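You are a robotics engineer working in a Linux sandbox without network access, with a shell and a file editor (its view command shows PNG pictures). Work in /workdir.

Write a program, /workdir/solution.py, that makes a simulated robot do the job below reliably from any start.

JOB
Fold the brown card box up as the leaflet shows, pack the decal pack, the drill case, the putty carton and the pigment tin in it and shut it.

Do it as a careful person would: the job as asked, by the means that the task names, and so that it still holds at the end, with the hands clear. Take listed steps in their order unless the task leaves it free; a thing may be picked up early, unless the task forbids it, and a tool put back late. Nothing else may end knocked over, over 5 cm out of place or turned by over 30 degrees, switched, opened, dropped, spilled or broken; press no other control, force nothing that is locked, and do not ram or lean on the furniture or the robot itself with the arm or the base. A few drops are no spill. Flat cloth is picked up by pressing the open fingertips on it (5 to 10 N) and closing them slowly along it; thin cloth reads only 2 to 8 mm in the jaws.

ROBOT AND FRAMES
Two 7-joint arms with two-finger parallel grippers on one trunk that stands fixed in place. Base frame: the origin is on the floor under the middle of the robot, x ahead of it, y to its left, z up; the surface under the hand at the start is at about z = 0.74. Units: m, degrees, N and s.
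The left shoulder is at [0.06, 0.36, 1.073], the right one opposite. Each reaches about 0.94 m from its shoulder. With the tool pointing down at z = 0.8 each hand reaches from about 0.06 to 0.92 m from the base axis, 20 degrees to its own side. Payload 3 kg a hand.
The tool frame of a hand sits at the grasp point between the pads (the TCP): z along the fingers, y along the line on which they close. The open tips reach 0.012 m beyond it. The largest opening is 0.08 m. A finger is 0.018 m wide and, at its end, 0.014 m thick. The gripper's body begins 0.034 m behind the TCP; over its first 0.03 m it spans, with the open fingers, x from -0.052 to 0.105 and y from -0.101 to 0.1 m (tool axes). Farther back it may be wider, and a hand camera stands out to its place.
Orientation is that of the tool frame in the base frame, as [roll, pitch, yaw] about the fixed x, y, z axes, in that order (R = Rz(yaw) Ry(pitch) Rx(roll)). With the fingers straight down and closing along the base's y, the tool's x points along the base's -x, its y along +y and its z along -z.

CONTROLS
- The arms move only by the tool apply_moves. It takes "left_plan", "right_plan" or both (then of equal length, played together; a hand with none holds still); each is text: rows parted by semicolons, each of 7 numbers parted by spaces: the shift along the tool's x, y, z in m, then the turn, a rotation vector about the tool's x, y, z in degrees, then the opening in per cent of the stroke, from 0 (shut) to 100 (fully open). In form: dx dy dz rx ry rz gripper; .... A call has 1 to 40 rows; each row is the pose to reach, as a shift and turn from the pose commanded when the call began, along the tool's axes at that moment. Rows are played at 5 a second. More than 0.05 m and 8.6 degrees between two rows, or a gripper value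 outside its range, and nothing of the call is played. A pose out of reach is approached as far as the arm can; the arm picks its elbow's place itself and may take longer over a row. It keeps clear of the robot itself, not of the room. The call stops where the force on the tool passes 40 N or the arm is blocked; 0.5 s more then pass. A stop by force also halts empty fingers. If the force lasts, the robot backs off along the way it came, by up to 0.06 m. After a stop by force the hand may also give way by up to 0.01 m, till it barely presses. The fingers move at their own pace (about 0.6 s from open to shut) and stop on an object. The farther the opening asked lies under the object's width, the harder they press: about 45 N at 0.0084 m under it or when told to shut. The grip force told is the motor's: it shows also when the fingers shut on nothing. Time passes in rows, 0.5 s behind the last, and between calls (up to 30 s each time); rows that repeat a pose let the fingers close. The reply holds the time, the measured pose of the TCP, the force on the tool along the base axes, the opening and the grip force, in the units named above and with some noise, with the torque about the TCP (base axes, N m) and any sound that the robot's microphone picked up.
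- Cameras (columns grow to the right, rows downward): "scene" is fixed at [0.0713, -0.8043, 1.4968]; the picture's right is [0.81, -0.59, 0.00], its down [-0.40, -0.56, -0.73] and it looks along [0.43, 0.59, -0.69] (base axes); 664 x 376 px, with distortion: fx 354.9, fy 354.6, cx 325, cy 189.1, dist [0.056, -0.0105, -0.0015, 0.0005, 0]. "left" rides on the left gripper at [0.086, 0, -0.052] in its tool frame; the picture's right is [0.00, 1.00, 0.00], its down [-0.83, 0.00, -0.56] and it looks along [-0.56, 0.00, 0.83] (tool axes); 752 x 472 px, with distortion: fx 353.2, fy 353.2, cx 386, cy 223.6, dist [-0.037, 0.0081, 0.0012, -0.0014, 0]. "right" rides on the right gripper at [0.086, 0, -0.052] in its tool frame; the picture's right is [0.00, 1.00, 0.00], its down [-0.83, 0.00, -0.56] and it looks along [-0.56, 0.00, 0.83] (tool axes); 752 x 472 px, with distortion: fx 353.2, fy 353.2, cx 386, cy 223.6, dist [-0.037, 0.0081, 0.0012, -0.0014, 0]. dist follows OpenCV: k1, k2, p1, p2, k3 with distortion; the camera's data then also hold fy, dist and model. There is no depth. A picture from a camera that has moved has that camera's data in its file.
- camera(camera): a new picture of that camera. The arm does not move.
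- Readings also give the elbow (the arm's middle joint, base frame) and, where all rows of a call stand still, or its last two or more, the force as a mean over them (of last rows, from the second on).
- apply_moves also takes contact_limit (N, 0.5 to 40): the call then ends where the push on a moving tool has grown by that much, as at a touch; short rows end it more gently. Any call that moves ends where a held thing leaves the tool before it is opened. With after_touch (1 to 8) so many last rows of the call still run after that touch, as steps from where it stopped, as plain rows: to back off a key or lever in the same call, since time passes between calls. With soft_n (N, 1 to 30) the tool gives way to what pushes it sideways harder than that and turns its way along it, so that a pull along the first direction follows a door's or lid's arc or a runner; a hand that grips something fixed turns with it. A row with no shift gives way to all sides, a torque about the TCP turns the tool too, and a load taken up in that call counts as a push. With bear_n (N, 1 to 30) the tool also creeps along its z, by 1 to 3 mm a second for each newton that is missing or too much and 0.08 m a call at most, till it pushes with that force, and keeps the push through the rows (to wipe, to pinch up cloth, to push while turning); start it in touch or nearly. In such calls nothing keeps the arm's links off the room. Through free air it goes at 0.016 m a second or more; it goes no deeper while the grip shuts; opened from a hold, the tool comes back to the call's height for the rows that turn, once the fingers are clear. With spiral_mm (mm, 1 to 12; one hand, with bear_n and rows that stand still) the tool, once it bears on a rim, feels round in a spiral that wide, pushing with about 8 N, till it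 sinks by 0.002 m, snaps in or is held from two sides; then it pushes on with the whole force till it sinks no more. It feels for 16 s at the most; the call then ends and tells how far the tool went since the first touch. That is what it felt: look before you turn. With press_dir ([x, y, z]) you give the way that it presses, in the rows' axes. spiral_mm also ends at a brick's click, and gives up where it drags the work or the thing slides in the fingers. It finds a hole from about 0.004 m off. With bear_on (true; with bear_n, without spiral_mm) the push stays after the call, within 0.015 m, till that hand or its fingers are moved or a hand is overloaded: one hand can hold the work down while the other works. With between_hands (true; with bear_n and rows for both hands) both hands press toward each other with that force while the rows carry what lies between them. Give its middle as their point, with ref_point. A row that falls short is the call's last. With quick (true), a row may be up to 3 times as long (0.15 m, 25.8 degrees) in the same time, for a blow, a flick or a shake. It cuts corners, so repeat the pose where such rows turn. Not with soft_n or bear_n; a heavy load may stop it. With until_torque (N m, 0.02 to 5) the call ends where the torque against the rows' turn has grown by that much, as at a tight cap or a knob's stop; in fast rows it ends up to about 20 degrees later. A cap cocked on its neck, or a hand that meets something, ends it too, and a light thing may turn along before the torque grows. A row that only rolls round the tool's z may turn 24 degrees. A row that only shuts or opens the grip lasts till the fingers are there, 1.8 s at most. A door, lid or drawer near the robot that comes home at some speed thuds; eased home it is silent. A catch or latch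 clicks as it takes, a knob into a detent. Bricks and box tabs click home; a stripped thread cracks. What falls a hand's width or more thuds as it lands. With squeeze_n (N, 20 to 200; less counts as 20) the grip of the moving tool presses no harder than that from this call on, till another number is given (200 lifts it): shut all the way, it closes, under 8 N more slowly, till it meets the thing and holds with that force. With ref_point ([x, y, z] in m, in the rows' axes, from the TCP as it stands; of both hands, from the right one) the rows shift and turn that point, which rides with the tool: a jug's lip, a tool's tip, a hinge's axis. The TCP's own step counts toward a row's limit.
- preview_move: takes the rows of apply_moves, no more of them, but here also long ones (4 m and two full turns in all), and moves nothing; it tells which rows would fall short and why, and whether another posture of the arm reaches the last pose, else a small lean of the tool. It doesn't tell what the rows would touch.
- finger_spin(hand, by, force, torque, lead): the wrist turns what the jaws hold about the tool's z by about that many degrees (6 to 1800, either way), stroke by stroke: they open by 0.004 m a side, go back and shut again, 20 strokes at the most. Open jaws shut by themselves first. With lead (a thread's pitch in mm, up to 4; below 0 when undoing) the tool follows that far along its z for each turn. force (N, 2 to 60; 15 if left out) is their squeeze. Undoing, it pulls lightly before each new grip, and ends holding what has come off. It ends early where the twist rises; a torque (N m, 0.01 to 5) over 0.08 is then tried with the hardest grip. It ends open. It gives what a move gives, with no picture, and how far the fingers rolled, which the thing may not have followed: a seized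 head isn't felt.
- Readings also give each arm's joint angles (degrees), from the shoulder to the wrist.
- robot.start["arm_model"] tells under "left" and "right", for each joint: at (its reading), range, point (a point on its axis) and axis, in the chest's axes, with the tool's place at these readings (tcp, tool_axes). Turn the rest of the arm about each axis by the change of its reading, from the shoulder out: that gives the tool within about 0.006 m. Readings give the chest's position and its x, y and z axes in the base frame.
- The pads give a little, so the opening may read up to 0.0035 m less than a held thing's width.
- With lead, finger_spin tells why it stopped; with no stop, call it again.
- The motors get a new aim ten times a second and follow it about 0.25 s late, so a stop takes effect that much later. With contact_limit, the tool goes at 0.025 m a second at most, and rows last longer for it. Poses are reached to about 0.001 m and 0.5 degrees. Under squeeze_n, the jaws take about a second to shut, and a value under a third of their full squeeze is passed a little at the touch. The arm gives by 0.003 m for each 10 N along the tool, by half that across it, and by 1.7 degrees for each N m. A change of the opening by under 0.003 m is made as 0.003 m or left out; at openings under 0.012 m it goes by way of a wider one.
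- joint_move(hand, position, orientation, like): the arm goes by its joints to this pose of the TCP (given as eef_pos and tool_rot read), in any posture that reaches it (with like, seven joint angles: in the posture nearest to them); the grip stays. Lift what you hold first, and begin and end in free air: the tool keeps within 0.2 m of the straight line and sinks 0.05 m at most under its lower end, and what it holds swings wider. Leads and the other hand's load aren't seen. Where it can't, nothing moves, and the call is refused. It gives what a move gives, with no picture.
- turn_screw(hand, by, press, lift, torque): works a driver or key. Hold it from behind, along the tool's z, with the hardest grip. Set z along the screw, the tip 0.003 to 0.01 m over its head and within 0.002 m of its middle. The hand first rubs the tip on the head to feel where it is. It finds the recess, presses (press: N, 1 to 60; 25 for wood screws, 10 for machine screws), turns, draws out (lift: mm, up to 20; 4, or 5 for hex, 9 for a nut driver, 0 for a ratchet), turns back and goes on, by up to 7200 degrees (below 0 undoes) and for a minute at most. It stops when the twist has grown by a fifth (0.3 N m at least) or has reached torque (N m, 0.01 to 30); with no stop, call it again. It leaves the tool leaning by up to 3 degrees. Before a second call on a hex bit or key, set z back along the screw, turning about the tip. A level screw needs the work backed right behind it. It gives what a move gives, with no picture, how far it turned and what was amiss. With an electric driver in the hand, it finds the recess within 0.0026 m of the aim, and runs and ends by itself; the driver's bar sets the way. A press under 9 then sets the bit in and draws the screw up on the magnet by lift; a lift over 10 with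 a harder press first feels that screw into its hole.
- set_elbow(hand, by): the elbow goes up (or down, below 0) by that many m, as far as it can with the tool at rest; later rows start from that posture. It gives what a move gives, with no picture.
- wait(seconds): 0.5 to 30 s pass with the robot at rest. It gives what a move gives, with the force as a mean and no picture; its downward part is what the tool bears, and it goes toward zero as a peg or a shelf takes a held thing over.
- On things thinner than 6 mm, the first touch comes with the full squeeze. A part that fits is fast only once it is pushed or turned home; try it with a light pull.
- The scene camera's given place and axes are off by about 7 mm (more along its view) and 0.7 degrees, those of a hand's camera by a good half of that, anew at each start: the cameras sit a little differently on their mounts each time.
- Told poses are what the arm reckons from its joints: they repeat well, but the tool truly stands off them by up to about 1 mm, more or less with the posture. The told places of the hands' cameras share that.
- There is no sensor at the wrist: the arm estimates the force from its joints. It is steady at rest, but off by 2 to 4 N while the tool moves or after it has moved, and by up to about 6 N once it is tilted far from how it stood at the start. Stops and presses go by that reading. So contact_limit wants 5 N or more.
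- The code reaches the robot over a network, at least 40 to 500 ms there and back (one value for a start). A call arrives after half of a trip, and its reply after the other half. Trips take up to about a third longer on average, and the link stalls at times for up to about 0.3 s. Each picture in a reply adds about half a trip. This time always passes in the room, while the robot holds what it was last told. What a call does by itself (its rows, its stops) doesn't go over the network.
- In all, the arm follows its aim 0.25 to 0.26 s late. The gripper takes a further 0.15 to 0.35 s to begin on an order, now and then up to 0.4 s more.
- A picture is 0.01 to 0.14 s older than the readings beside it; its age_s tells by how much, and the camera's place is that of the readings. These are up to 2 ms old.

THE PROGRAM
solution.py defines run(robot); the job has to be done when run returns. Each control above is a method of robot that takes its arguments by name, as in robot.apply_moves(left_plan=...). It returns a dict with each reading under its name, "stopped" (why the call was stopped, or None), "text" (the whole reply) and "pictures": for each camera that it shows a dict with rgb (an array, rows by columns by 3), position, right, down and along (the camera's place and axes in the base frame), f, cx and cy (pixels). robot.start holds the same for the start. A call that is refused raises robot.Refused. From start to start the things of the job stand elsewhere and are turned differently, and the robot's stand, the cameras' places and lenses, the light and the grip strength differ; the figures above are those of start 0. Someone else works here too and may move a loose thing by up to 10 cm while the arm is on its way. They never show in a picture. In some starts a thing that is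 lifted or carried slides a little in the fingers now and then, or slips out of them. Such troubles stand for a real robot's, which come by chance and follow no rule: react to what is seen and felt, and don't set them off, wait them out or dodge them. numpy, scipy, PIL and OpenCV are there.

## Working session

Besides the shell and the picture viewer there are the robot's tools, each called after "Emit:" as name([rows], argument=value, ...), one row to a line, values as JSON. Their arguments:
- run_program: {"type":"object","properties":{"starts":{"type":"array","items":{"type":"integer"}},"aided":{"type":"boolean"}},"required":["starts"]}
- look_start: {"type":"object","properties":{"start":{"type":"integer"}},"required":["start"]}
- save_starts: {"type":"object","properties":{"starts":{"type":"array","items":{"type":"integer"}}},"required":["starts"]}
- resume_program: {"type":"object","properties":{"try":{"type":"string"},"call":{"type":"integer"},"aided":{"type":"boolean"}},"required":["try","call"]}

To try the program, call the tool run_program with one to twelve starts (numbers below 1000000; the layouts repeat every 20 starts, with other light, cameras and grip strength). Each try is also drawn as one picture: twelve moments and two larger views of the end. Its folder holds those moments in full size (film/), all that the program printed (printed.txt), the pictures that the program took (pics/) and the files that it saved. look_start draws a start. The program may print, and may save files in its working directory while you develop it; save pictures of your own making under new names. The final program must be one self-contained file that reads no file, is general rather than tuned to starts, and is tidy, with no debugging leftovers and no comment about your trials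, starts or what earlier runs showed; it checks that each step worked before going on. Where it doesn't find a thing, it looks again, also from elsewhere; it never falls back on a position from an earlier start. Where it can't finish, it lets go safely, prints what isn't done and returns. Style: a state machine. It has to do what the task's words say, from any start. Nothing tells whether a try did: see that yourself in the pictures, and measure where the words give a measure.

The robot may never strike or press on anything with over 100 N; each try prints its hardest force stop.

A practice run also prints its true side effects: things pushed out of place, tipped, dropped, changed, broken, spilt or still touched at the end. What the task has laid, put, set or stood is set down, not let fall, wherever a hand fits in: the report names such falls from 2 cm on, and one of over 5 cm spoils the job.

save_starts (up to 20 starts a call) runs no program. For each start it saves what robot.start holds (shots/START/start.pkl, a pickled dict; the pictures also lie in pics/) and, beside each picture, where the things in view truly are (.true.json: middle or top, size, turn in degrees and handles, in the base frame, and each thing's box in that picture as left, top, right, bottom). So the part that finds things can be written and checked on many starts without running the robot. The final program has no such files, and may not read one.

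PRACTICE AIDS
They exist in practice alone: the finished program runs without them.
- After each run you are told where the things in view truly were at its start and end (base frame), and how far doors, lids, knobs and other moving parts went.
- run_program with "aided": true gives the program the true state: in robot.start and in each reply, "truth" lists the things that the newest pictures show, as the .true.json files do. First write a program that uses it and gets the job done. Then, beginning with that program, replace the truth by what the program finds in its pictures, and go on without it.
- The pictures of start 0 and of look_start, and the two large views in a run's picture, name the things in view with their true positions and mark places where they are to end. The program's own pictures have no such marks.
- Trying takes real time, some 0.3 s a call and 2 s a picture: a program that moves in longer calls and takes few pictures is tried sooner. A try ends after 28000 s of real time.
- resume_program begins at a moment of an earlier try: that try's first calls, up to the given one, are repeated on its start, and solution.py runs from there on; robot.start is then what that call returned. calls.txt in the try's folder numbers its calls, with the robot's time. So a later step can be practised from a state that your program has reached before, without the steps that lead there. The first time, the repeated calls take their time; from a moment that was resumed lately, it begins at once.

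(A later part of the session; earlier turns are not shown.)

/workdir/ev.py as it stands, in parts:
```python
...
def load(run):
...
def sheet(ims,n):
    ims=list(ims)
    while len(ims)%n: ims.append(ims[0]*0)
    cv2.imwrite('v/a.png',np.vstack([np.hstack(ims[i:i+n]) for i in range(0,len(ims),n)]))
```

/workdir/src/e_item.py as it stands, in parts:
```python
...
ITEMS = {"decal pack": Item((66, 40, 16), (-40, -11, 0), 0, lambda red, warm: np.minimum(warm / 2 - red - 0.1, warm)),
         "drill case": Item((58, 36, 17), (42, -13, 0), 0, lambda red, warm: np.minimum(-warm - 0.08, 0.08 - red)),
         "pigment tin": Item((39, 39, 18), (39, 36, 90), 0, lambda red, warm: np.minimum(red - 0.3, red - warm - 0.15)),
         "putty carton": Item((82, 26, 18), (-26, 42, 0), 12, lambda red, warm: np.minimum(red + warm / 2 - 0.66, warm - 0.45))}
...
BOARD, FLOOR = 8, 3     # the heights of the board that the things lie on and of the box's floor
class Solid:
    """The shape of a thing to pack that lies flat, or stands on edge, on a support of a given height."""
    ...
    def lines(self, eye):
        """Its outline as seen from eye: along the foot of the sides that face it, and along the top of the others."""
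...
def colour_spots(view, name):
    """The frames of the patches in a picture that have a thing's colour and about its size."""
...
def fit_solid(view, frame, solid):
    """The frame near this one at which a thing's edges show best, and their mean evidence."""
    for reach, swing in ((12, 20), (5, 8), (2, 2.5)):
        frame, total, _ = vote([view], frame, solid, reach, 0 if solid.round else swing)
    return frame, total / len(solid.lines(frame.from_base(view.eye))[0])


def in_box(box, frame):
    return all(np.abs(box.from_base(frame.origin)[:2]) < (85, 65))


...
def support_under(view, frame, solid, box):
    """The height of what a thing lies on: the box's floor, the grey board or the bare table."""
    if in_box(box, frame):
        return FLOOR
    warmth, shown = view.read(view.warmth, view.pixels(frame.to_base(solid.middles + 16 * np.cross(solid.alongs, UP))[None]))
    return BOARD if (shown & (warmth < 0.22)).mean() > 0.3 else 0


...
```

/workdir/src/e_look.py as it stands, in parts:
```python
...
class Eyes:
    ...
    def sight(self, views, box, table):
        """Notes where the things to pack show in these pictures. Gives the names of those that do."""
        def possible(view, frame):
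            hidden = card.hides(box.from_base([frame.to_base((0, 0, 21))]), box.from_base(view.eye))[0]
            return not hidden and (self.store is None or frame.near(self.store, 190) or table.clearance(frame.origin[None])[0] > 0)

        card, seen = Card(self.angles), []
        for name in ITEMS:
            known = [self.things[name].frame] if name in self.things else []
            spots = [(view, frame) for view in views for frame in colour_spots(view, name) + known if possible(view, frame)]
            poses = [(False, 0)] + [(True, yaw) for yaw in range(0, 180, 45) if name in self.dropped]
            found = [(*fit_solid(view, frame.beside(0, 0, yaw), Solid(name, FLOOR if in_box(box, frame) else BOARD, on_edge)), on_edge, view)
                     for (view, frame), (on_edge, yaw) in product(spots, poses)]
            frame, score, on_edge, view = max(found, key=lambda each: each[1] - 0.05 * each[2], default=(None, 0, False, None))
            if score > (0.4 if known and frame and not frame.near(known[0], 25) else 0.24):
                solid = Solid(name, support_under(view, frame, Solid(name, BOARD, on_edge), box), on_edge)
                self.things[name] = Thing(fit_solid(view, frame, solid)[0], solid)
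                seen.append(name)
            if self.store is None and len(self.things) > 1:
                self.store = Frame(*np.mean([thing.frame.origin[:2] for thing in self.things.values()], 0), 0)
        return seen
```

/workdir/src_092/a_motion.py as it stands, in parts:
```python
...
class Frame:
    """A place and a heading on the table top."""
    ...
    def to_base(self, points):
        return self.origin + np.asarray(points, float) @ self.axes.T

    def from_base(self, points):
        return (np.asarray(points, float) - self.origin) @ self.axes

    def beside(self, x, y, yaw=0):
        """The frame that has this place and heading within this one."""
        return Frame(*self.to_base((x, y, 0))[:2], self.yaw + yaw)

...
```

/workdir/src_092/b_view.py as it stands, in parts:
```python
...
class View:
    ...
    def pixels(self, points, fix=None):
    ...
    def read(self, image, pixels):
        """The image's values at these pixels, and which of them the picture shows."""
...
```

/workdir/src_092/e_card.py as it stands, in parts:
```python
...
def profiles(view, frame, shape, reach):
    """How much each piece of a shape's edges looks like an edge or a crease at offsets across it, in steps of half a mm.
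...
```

View /workdir/v/a.png

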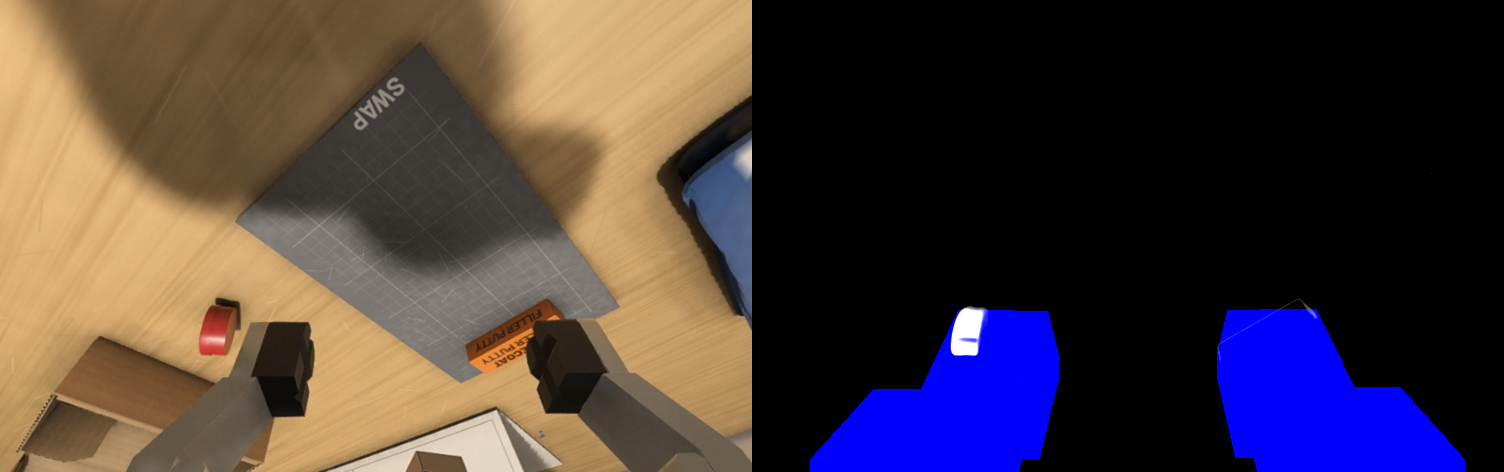

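```bash
cd /workdir && cat > t38.py <<'E'
from ev import *
vs=load('092_start90'); name='pigment tin'
for w in vs[44:47]:
  box=vs[44].true; w.open[:]=1
  t=vs[46].T[name]; print(w.i,t['centre'],t['yaw'],t.get('tilt'),t.get('size'))
  for f in colour_spots(w,name):
    print('spot',f.x,f.y,f.yaw)
    for oe,yaw in [(False,0)]+[(True,y) for y in range(0,180,45)]:
        t0=time.time(); S=Solid(name,BOARD,oe); g,sc=fit_solid(w,f.beside(0,0,yaw),S); sup=support_under(w,g,S,box); g2,sc2=fit_solid(w,g,Solid(name,sup,oe))
        print(oe,yaw,'%.1f %.1f %.0f %.2f'%(g.x,g.y,g.yaw,sc),sup,'%.1f %.1f %.0f %.2f'%(g2.x,g2.y,g2.yaw,sc2),round(time.time()-t0,2))
E
python3 t38.py; cat src/e_card.py
```

```text
44 [0.514, -0.003, 0.759] -62.0 86 [0.039, 0.039, 0.018]
45 [0.514, -0.003, 0.759] -62.0 86 [0.039, 0.039, 0.018]
46 [0.514, -0.003, 0.759] -62.0 86 [0.039, 0.039, 0.018]
spot 511.47357177734375 -2.979034423828125 115.01689338684082
False 0 519.7 -4.1 115 0.38 0 521.7 -16.3 115 0.37 0.02
True 0 518.7 -19.1 119 0.17 0 523.7 -35.2 121 0.17 0.02
True 45 505.8 -1.4 143 0.31 0 516.2 2.9 134 0.16 0.02
True 90 518.1 11.1 205 0.33 0 519.8 -0.9 201 0.37 0.02
True 135 508.3 6.2 277 0.35 0 510.8 -4.7 289 0.54 0.02


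def both(line):
    return [line, [(-x, y) for x, y in line]]


def panel_table():
    """Each panel of the flat blank: its parent, the two ends of its crease and its cut edges."""
    panels = {
        ("front wall", 0): (None, [(92, -71.5), (-92, -71.5)], both([(92, -71.5), (92, -124.7)])),
        ("wall top", 0): (("front wall", 0), [(90, -124.7), (-90, -124.7)], both([(90, -124.7), (89, -132)])),
        ("inner wall", 0): (("wall top", 0), [(89, -132), (-89, -132)], both([(89, -132), (86, -182), (68, -182)])
                            + both([(66, -186), (34, -186)]) + [[(32, -182), (-32, -182)]]),
        ("back wall", 0): (None, [(-92, 71.5), (92, 71.5)], both([(92, 71.5), (92, 125)])),
        ("lid", 0): (("back wall", 0), [(-87, 125), (87, 125)], []),
        ("flap", 0): (("lid", 0), [(-82, 257), (82, 257)], [[(82, 257), (81, 282), (71, 303.5), (-71, 303.5), (-81, 282), (-82, 257)]])}
    for side in (-1, 1):
        def flipped(line, end=1):
            return [(side * x, end * y) for x, y in line]

        panels["side wall", side] = None, flipped([(91.5, 68.3), (91.5, -68.3)])[::side], [flipped([(144.5, -68.3), (144.5, 68.3)])]
        panels["wing", side] = ("lid", 0), flipped([(87, 252), (87, 131)])[::side], [
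            flipped([(87, 131), (110, 148), (126, 171), (132, 190), (132, 236), (87, 252)])]
        for name, end in (("back ear", 1), ("front ear", -1)):
            panels[name, side] = ("side wall", side), flipped([(94.5, 68.3), (143.5, 68.3)], end)[::side * end], [
                flipped([(94.5, 68.3), (94.5, 127.5), (133.5, 127.5), (143.5, 107.5), (143.5, 68.3)], end)]
    return panels


def pieces_of(lines, height=1.5, length=19):
    """The middles and directions of short pieces of level lines."""
    lines = [np.c_[line, np.full(len(line), height)] for line in lines]
    pieces = [(a + (b - a) * (k + 0.5) / n, unit(b - a)) for line in lines for a, b in zip(line, line[1:])
              for n in [round(np.linalg.norm(b - a) / length)] for k in range(n)]
    return np.array(pieces).reshape(-1, 2, 3).transpose(1, 0, 2)


def outline_of(key):
    _, crease, cuts = PANELS[key]
    corners = crease + sum(cuts, []) + sum((other[1] for other in PANELS.values() if other[0] == key), [])
    return cv2.convexHull(np.float32(corners))[:, 0].astype(float)


def family(key):
    """A panel and all that hang on it."""
    return [key] + [child for other in PANELS if PANELS[other][0] == key for child in family(other)]


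UP = np.array([0, 0, 1.0])
PANELS = panel_table()
OUTLINES = {key: outline_of(key) for key in PANELS} | {None: np.array([(92, 72), (-92, 72), (-92, -72), (92, -72)], float)}
PIECES = {key: (pieces_of([crease]), pieces_of(cuts)) for key, (_, crease, cuts) in PANELS.items()}
SLOTS = pieces_of(both([(32, -64.5), (68, -64.5)]), 3)


class Card:
    """The card with its panels at given angles, in the frame of the box; those that are unsure don't count as edges."""

    radius = 170

    def __init__(self, angles, unsure=(), bent=()):
        self.unsure, self.flat = unsure, {key: abs(angles[key]) < 10 and key not in bent for key in PANELS}
        self.places = {None: (np.eye(3), np.zeros(3))}
        for key, (parent, crease, _) in PANELS.items():
            first, last = np.c_[crease, (1.5, 1.5)]
            axes, shift = self.places[parent]
            folded = axes @ turn(angles[key] * unit(last - first))
            self.places[key] = folded, shift + (axes - folded) @ first

    def lines(self, eye):
        """The pieces of edges that show from eye: their middles, directions and whether they are flat creases."""
        found = [(*SLOTS, False)]
        for key in PANELS:
            if key in self.unsure:
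                continue
            (axes, shift), (crease, (middles, alongs)) = self.places[key], PIECES[key]
            seen, out = (eye - shift) @ axes, alongs[:, [1, 0, 2]] * (1, -1, 0)
            out *= np.sign((out[:, :2] * (middles[:, :2] - OUTLINES[key].mean(0))).sum(1, keepdims=True))
            behind = (out * (seen - middles)).sum(1, keepdims=True) < 0.05 * np.linalg.norm(seen - middles, axis=1, keepdims=True)
            found.append((shift + (middles + behind * 1.5 * np.sign(seen[2]) * UP) @ axes.T, alongs @ axes.T, False))
            faces, flat = np.array([axes[:, 2], self.places[PANELS[key][0]][0][:, 2]]), self.flat[key]
            middles = shift + crease[0] @ axes.T
            inside = all(faces @ (eye - middles[0]) > 0)
            if inside or not flat:
                corner = 1.5 * faces.sum(0) / max(1 + faces[0] @ faces[1], 0.5) * (1 if inside else -0.8)
                found.append((middles + corner, crease[1] @ axes.T, flat))
        middles, alongs = (np.vstack([part[k] for part in found]) for k in (0, 1))
        shown = ~self.hides(middles, eye)
        return middles[shown], alongs[shown], np.concatenate([np.full(len(part[0]), part[2]) for part in found])[shown]

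    def hides(self, points, eye):
        hidden = np.zeros(len(points), bool)
        for key, (axes, shift) in self.places.items():
            near, far, outline = (points - shift) @ axes, (eye - shift) @ axes, OUTLINES[key]
            share = (1.5 - near[:, 2]) / (far[2] - near[:, 2] + 1e-9)
            hits, sides = (near + share[:, None] * (far - near))[:, None, :2] - outline, np.roll(outline, -1, 0) - outline
            hidden |= (share > 0.004) & (share < 1) & (sides[:, 0] * hits[..., 1] > sides[:, 1] * hits[..., 0]).all(1)
        return hidden

    @staticmethod
    def image(view):
        return view.logs

    @staticmethod
    def evidence(colour, flat):
        """A flat crease is a faint dark line; an edge is any sharp step or line."""
        step = 3.1 * (gaussian_filter1d(colour, 2.4, 1, order=1) - gaussian_filter1d(colour, 7, 1, order=1))
        edge = np.sqrt((step ** 2 + (9 * gaussian_filter1d(colour, 3, 1, order=2)) ** 2).mean(2))
        edge = gaussian_filter1d(edge / (edge + 0.025), 1.5)
        dark = 36 * gaussian_filter1d(colour.mean(2), 6, order=2)
        return np.where(flat[:, None], 0.4 * dark / (np.abs(dark) + 0.015), edge - gaussian_filter1d(edge, 12))


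def profiles(view, frame, shape, reach):
    """How much each piece of a shape's edges looks like an edge or a crease at offsets across it, in steps of half a mm.

    Gives the middles of the pieces that the picture shows, their pixels, the pixel step of 1 mm across them and the evidence.
    """
    middles, alongs, flat = shape.lines(frame.from_base(view.eye))
    first, pixels, last = (view.pixels(frame.to_base(middles + k * alongs)) for k in (-7, 0, 7))
    run = last - first
    length = np.linalg.norm(run, axis=1, keepdims=True) + 1e-9
    size = np.linalg.norm(frame.to_base(middles) - view.eye, axis=1, keepdims=True) / view.picture["f"]
    across = run[:, ::-1] * (1, -1) / length / size
    offsets = np.arange(-reach - 8, reach + 8.1, 0.5)
    spots = pixels[:, None, None] + run[:, None, None] * np.linspace(-0.55, 0.55, 9)[:, None, None] + across[:, None, None] * offsets[:, None]
    values, shown = view.read(shape.image(view), spots)
    evidence = shape.evidence(values.mean(1), flat) * shown.all(1)
    good = shown[:, :, len(offsets) // 2].all(1) & (length * size > 4)[:, 0]
    return middles[good], pixels[good], across[good], evidence[good, 16:-16]


def vote(views, frame, shape, reach, swing):
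    """The frame within reach and swing of this one at which a shape's edges show best, with their summed and mean evidence."""
    shifts = np.linspace(-reach, reach, 21)
    moves = np.stack(np.meshgrid(shifts, shifts, np.linspace(-swing, swing, 11)), -1).reshape(-1, 3)
    span = int(reach + shape.radius * np.radians(swing) + 3)
    found = [profiles(view, frame, shape, span) for view in views]
    pivot, score = np.vstack([part[0] for part in found] + [[0, 0, 0]]).mean(0), np.zeros(len(moves))
    for view, (middles, pixels, across, evidence) in zip(views, found):
        steps = (1, 0, 0), (0, 1, 0), np.radians(np.cross(UP, middles - pivot))
        slopes = np.array([((view.pixels(frame.to_base(middles + step)) - pixels) * across).sum(1) for step in steps])
        places = np.rint(2 * (span + moves @ np.nan_to_num(slopes / (across ** 2).sum(1)))).astype(int)
        score += evidence[np.arange(len(evidence)), np.clip(places, 0, 4 * span)].sum(1)
    x, y, yaw = moves[score.argmax()]
    return (Frame(*frame.to_base(pivot + (x, y, 0) - turn((0, 0, yaw)) @ pivot)[:2], frame.yaw + yaw),
            score.max(), score.max() / max(sum(len(part[0]) for part in found), 1))


def edge_marks(view, frame, shape, reach=3):
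    """The marks for fit() of the edges that show within reach of where the shape has them."""
    middles, pixels, across, evidence = profiles(view, frame, shape, reach)
    peak = np.clip(evidence.argmax(1), 1, 4 * reach - 1)
    before, top, after = (evidence[np.arange(len(peak)), peak + k] for k in (-1, 0, 1))
    off = peak / 2 - reach + 0.25 * (after - before) / np.maximum(2 * top - before - after, 1e-9)
    found = (top > 0.05) & (top >= before) & (top >= after)
    return middles[found], (pixels + across * off[:, None])[found], (across / (across ** 2).sum(1, keepdims=True))[found]


def support(views, box, angles, bent):
    """How well the pictures bear out the card with its panels at these angles. Edges that fall together count once."""
    card, total = Card(angles, bent=bent), 0
    for view in views:
        middles, pixels, across, evidence = profiles(view, box, card, 1)
        normals, apart = across / (across ** 2).sum(1, keepdims=True), pixels[None] - pixels[:, None]
        beside, along = (np.abs((apart * way[:, None]).sum(2)) for way in (normals, normals[:, ::-1] * (1, -1)))
        shared = np.clip(2 - beside / 2, 0, 1) * np.clip(1 - along / 19, 0, 1) * (np.abs(normals @ across.T) > 0.9)
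        raised = np.interp(middles[:, 2], (5, 20), (0, 1))      # a raised edge stands out; a flat one may be a mere shadow
        gains = np.minimum(evidence.mean(1), 0.11 + 0.14 * raised) - 0.03 - 0.06 * raised
        total += np.sum(gains / np.maximum(shared.sum(1) - 0.2, 1))
    return total


def read_angles(views, box, angles, loose):
    """The angles that the pictures bear out best, the loose panels being tried one after the other, and their support."""
    def score(trial):
        return support(views, box, trial, loose) - sum(0.3 * min(abs(trial[key] - loose[key][0]) / 25, 1) for key in loose)

    for key, (_, low, high) in loose.items():
        angles = max((angles | {key: angle} for angle in np.r_[angles[key], np.arange(low, high + 1, 3)]), key=score)
        angles = max((angles | {key: angles[key] + change} for change in (0, -1, 1, -2, 2)), key=score)
    return angles, score(angles)
```

```bash
cd /workdir && cat > t40.py <<'E'
from ev import *
vs=load('092_start90'); name='pigment tin'
w=vs[46]; w.open[:]=1
ims=[]
for sup,f in ((8,Frame(511.5,-3,115)),(0,Frame(511.5,-3,115)),(0,Frame(514,-3,118)),(0,Frame(510.8,-4.7,289))):
    S=Solid(name,sup,True)
    m,a,_=S.lines(f.from_base(w.eye))
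    im=cv2.resize(np.uint8(w.rgb[280:380,170:270,::-1]),None,fx=4,fy=4,interpolation=cv2.INTER_CUBIC)
    for p,q in zip(w.pixels(f.to_base(m-4*a)),w.pixels(f.to_base(m+4*a))):
        cv2.arrowedLine(im,np.int32((p-(170,280)+.5)*4),np.int32((q-(170,280)+.5)*4),(0,255,0),1)
    ims.append(im)
    mm,px,ac,ev=profiles(w,f,S,6); print(np.int32(ev[:,::3]*100))
sheet(ims,4)
E
python3 t40.py
```

```text
[[ 0  1  8 31 69 93 76 38 11]
 [ 0  0  1  7 27 63 90 80 44]
 [ 0  0  0  0  3 15 44 79 89]
 [ 0  0  0  0  0  2 11 34 66]
 [ 0  0  0  0  0  0  0  2  9]
 [ 0  0  0  0  0  0  0  0  0]
 [ 0  0  0  0  0  0  0  0  5]
 [ 0  0  0  0  0  0  0  1  6]
 [ 1  4  9 15 18 18 18 18 20]
 [23 55 82 80 51 20  3 -3 -5]
 [ 1  6 21 47 69 67 43 20 10]
 [ 2  6 15 35 66 85 71 36 11]
 [60 75 67 42 18  5  1  0  0]]
[[ 0  0  2 11 33 60 70 57 36]
 [ 0  0  6 27 66 95 80 40 12]
 [ 0  0  2 13 43 82 93 63 25]
 [ 0  0  0  5 23 58 88 83 49]
 [ 0  0  0  0  6 26 62 91 82]
 [ 0  0  0  0  1 10 35 73 93]
 [ 1  8 25 46 53 41 23 12  6]
 [ 1  6 22 48 73 79 59 30  9]
 [28 61 84 75 46 19  5  0  0]
 [ 2  9 27 50 64 55 31 10  3]
 [ 0  1  6 19 46 76 84 60 27]
 [ 0  3  9 19 35 59 76 67 38]
 [ 0  0  4 16 37 61 72 60 35]]
[[ 0  5 20 49 72 70 48 27 14]
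 [ 2 13 44 83 93 62 25  5  0]
 [ 1  7 28 67 95 79 39 11  2]
 [ 0  3 16 48 84 89 58 23  4]
 [ 0  0  6 26 64 93 81 43 13]
 [ 0  0  1  9 32 67 86 70 38]
 [ 0  3 14 37 63 68 49 25 12]
 [ 0  0  5 19 46 73 78 56 27]
 [ 0  1  9 31 64 84 73 43 17]
 [ 0  0  0  3 12 31 55 65 51]
 [ 0  0  0  0  3 12 34 66 86]
 [ 0  0  0  3  9 19 36 59 77]
 [ 0  0  0  2  9 19 32 45 53]
 [ 0  2  9 26 50 65 59 37 16]]
[[66 45 27 18 15 12  7  3  1]
 [53 65 54 28  8  1  2  4  4]
 [ 8 25 54 81 80 52 21  5  0]
 [ 5 12 24 46 70 76 56 26  7]
 [ 0  3 11 28 51 67 67 49 25]
 [ 0  1  7 24 50 67 61 42 25]
 [ 0  3 17 50 87 91 56 21  4]
 [ 0  0  4 21 55 88 86 52 19]
 [ 0  0  0  5 22 53 82 82 53]
 [ 0  0  0  0  1  9 30 63 85]
 [ 0  0  0  0  0  0  3 15 40]
 [ 0  2 10 25 38 37 25 15 10]
 [ 0  3 12 34 60 74 68 46 22]]
```

View /workdir/v/a.png

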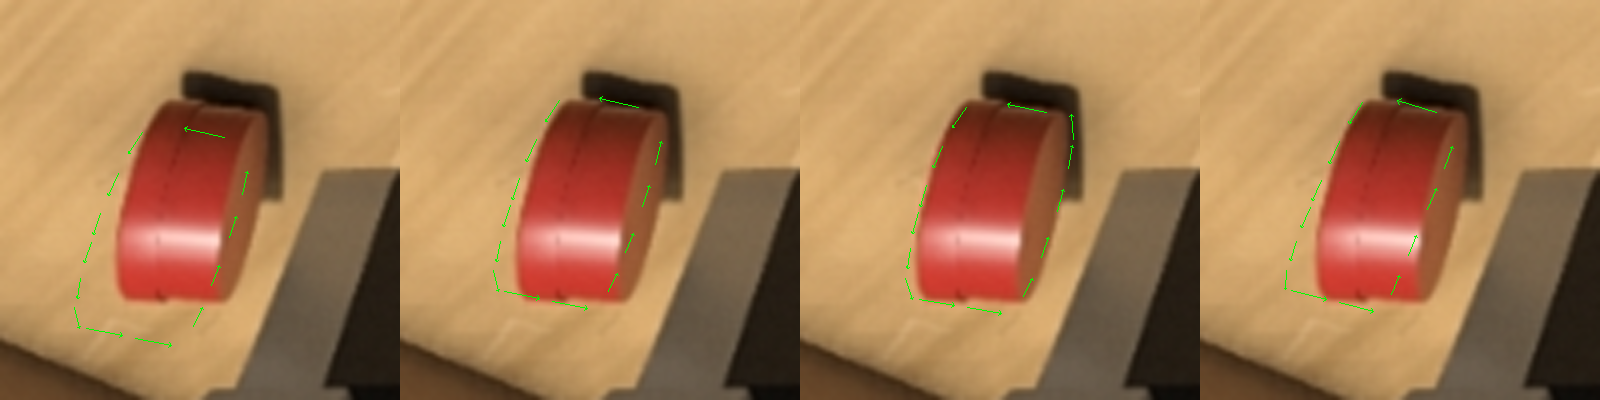

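```bash
cd /workdir && python3 - <<'E'
import re
p='src/e_item.py'; s=open(p).read()
s=s.replace("0 if solid.round else swing)","0 if solid.round or solid.on_edge else swing)")
open(p,'w').write(s)
p='src/e_look.py'; s=open(p).read()
s=s.replace("for yaw in range(0, 180, 45) if name in self.dropped","for yaw in range(0, 180, 9) if name in self.dropped")
s=s.replace("each[1] - 0.05 * each[2]","each[1] - 0.13 * each[2]")
open(p,'w').write(s)
E
cat > t38.py <<'E'
from ev import *
vs=load('092_start90'); name='pigment tin'
w=vs[46];box=vs[44].true; w.open[:]=1
for f in colour_spots(w,name):
    r=[]
    for oe,yaw in [(False,0)]+[(True,y) for y in range(0,180,9)]:
        S=Solid(name,BOARD,oe); g,sc=fit_solid(w,f.beside(0,0,yaw),S); sup=support_under(w,g,S,box); g2,sc2=fit_solid(w,g,Solid(name,sup,oe))
        r.append((sc,'%s %.1f %.1f %.0f %.2f'%(oe,g.x,g.y,g.yaw,sc),sup,'%.1f %.1f %.0f %.2f'%(g2.x,g2.y,g2.yaw,sc2)))
    print(r[0],sorted(r)[-3:])
for run in ('092_start90','092_start93','092_start81','092_start94'):
  for w in load(run):
    if not ('pick' in w.tag or 'put' in w.tag and w.p['tried']): continue
    o=''
    for name in ITEMS:
        if name not in w.seen: continue
        t=w.T[name]; f=Frame(1000*t['centre'][0],1000*t['centre'][1],t['yaw']); sup=FLOOR if in_box(w.true,f) else BOARD
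        a,b=fit_solid(w,f,Solid(name,sup))[1],max(fit_solid(w,f.beside(0,0,y),Solid(name,sup,True))[1] for y in range(0,180,9))
        if b>a-.05 and b>.24: o+=' | %s %.2f %.2f'%(name[:3],a,b)
    if o: print(w.tag[:20],o)
E
python3 t38.py
```

```text
(np.float64(0.37901246547698975), 'False 519.7 -4.1 115 0.38', 0, '521.7 -16.3 115 0.37') [(np.float64(0.4446949323018392), 'True 508.6 9.4 286 0.44', 0, '511.8 -3.7 286 0.44'), (np.float64(0.4772012914930071), 'True 512.0 12.9 124 0.48', 0, '514.9 -0.9 124 0.51'), (np.float64(0.4819493974958147), 'True 510.4 12.0 115 0.48', 0, '512.9 -0.6 115 0.54')]
170 pick [('decal pa  | put 0.67 0.73
194 put [('drill cas  | dri 0.62 0.69
165 pick [('decal pa  | put 0.65 0.69
178 pick [('drill ca  | put 0.46 0.47
189 put [('drill cas  | dri 0.64 0.67
228 put [('pigment t  | dri 0.64 0.66
230 pick [('putty ca  | put 0.32 0.32
241 put [('putty car  | dri 0.66 0.63
195 pick [('decal pa  | put 0.64 0.68
208 pick [('drill ca  | put 0.65 0.66
219 put [('drill cas  | dri 0.60 0.70
232 put [('pigment t  | dri 0.60 0.69
245 put [('putty car  | dri 0.62 0.68
185 pick [('decal pa  | put 0.64 0.60
209 put [('drill cas  | dri 0.63 0.69
222 put [('pigment t  | dri 0.63 0.67 | pig 0.78 0.74
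236 put [('putty car  | dri 0.63 0.67 | pig 0.79 0.76
```

```bash
cd /workdir && sed -i 's/each\[1\] - 0.13 \* each\[2\]/each[1] \/ (1 + 0.2 * each[2])/' src/e_look.py && grep -n "1 + 0.2" src/e_look.py && ./mk.sh e27.py && python3 lint.py solution.py | grep -v 'unused local\|in top'
```

```text
103:            frame, score, on_edge, view = max(found, key=lambda each: each[1] / (1 + 0.2 * each[2]), default=(None, 0, False, None))
unused globals ['_', 'outline_of', 'run']
unread attrs []
longest line 221 lines 1840
```

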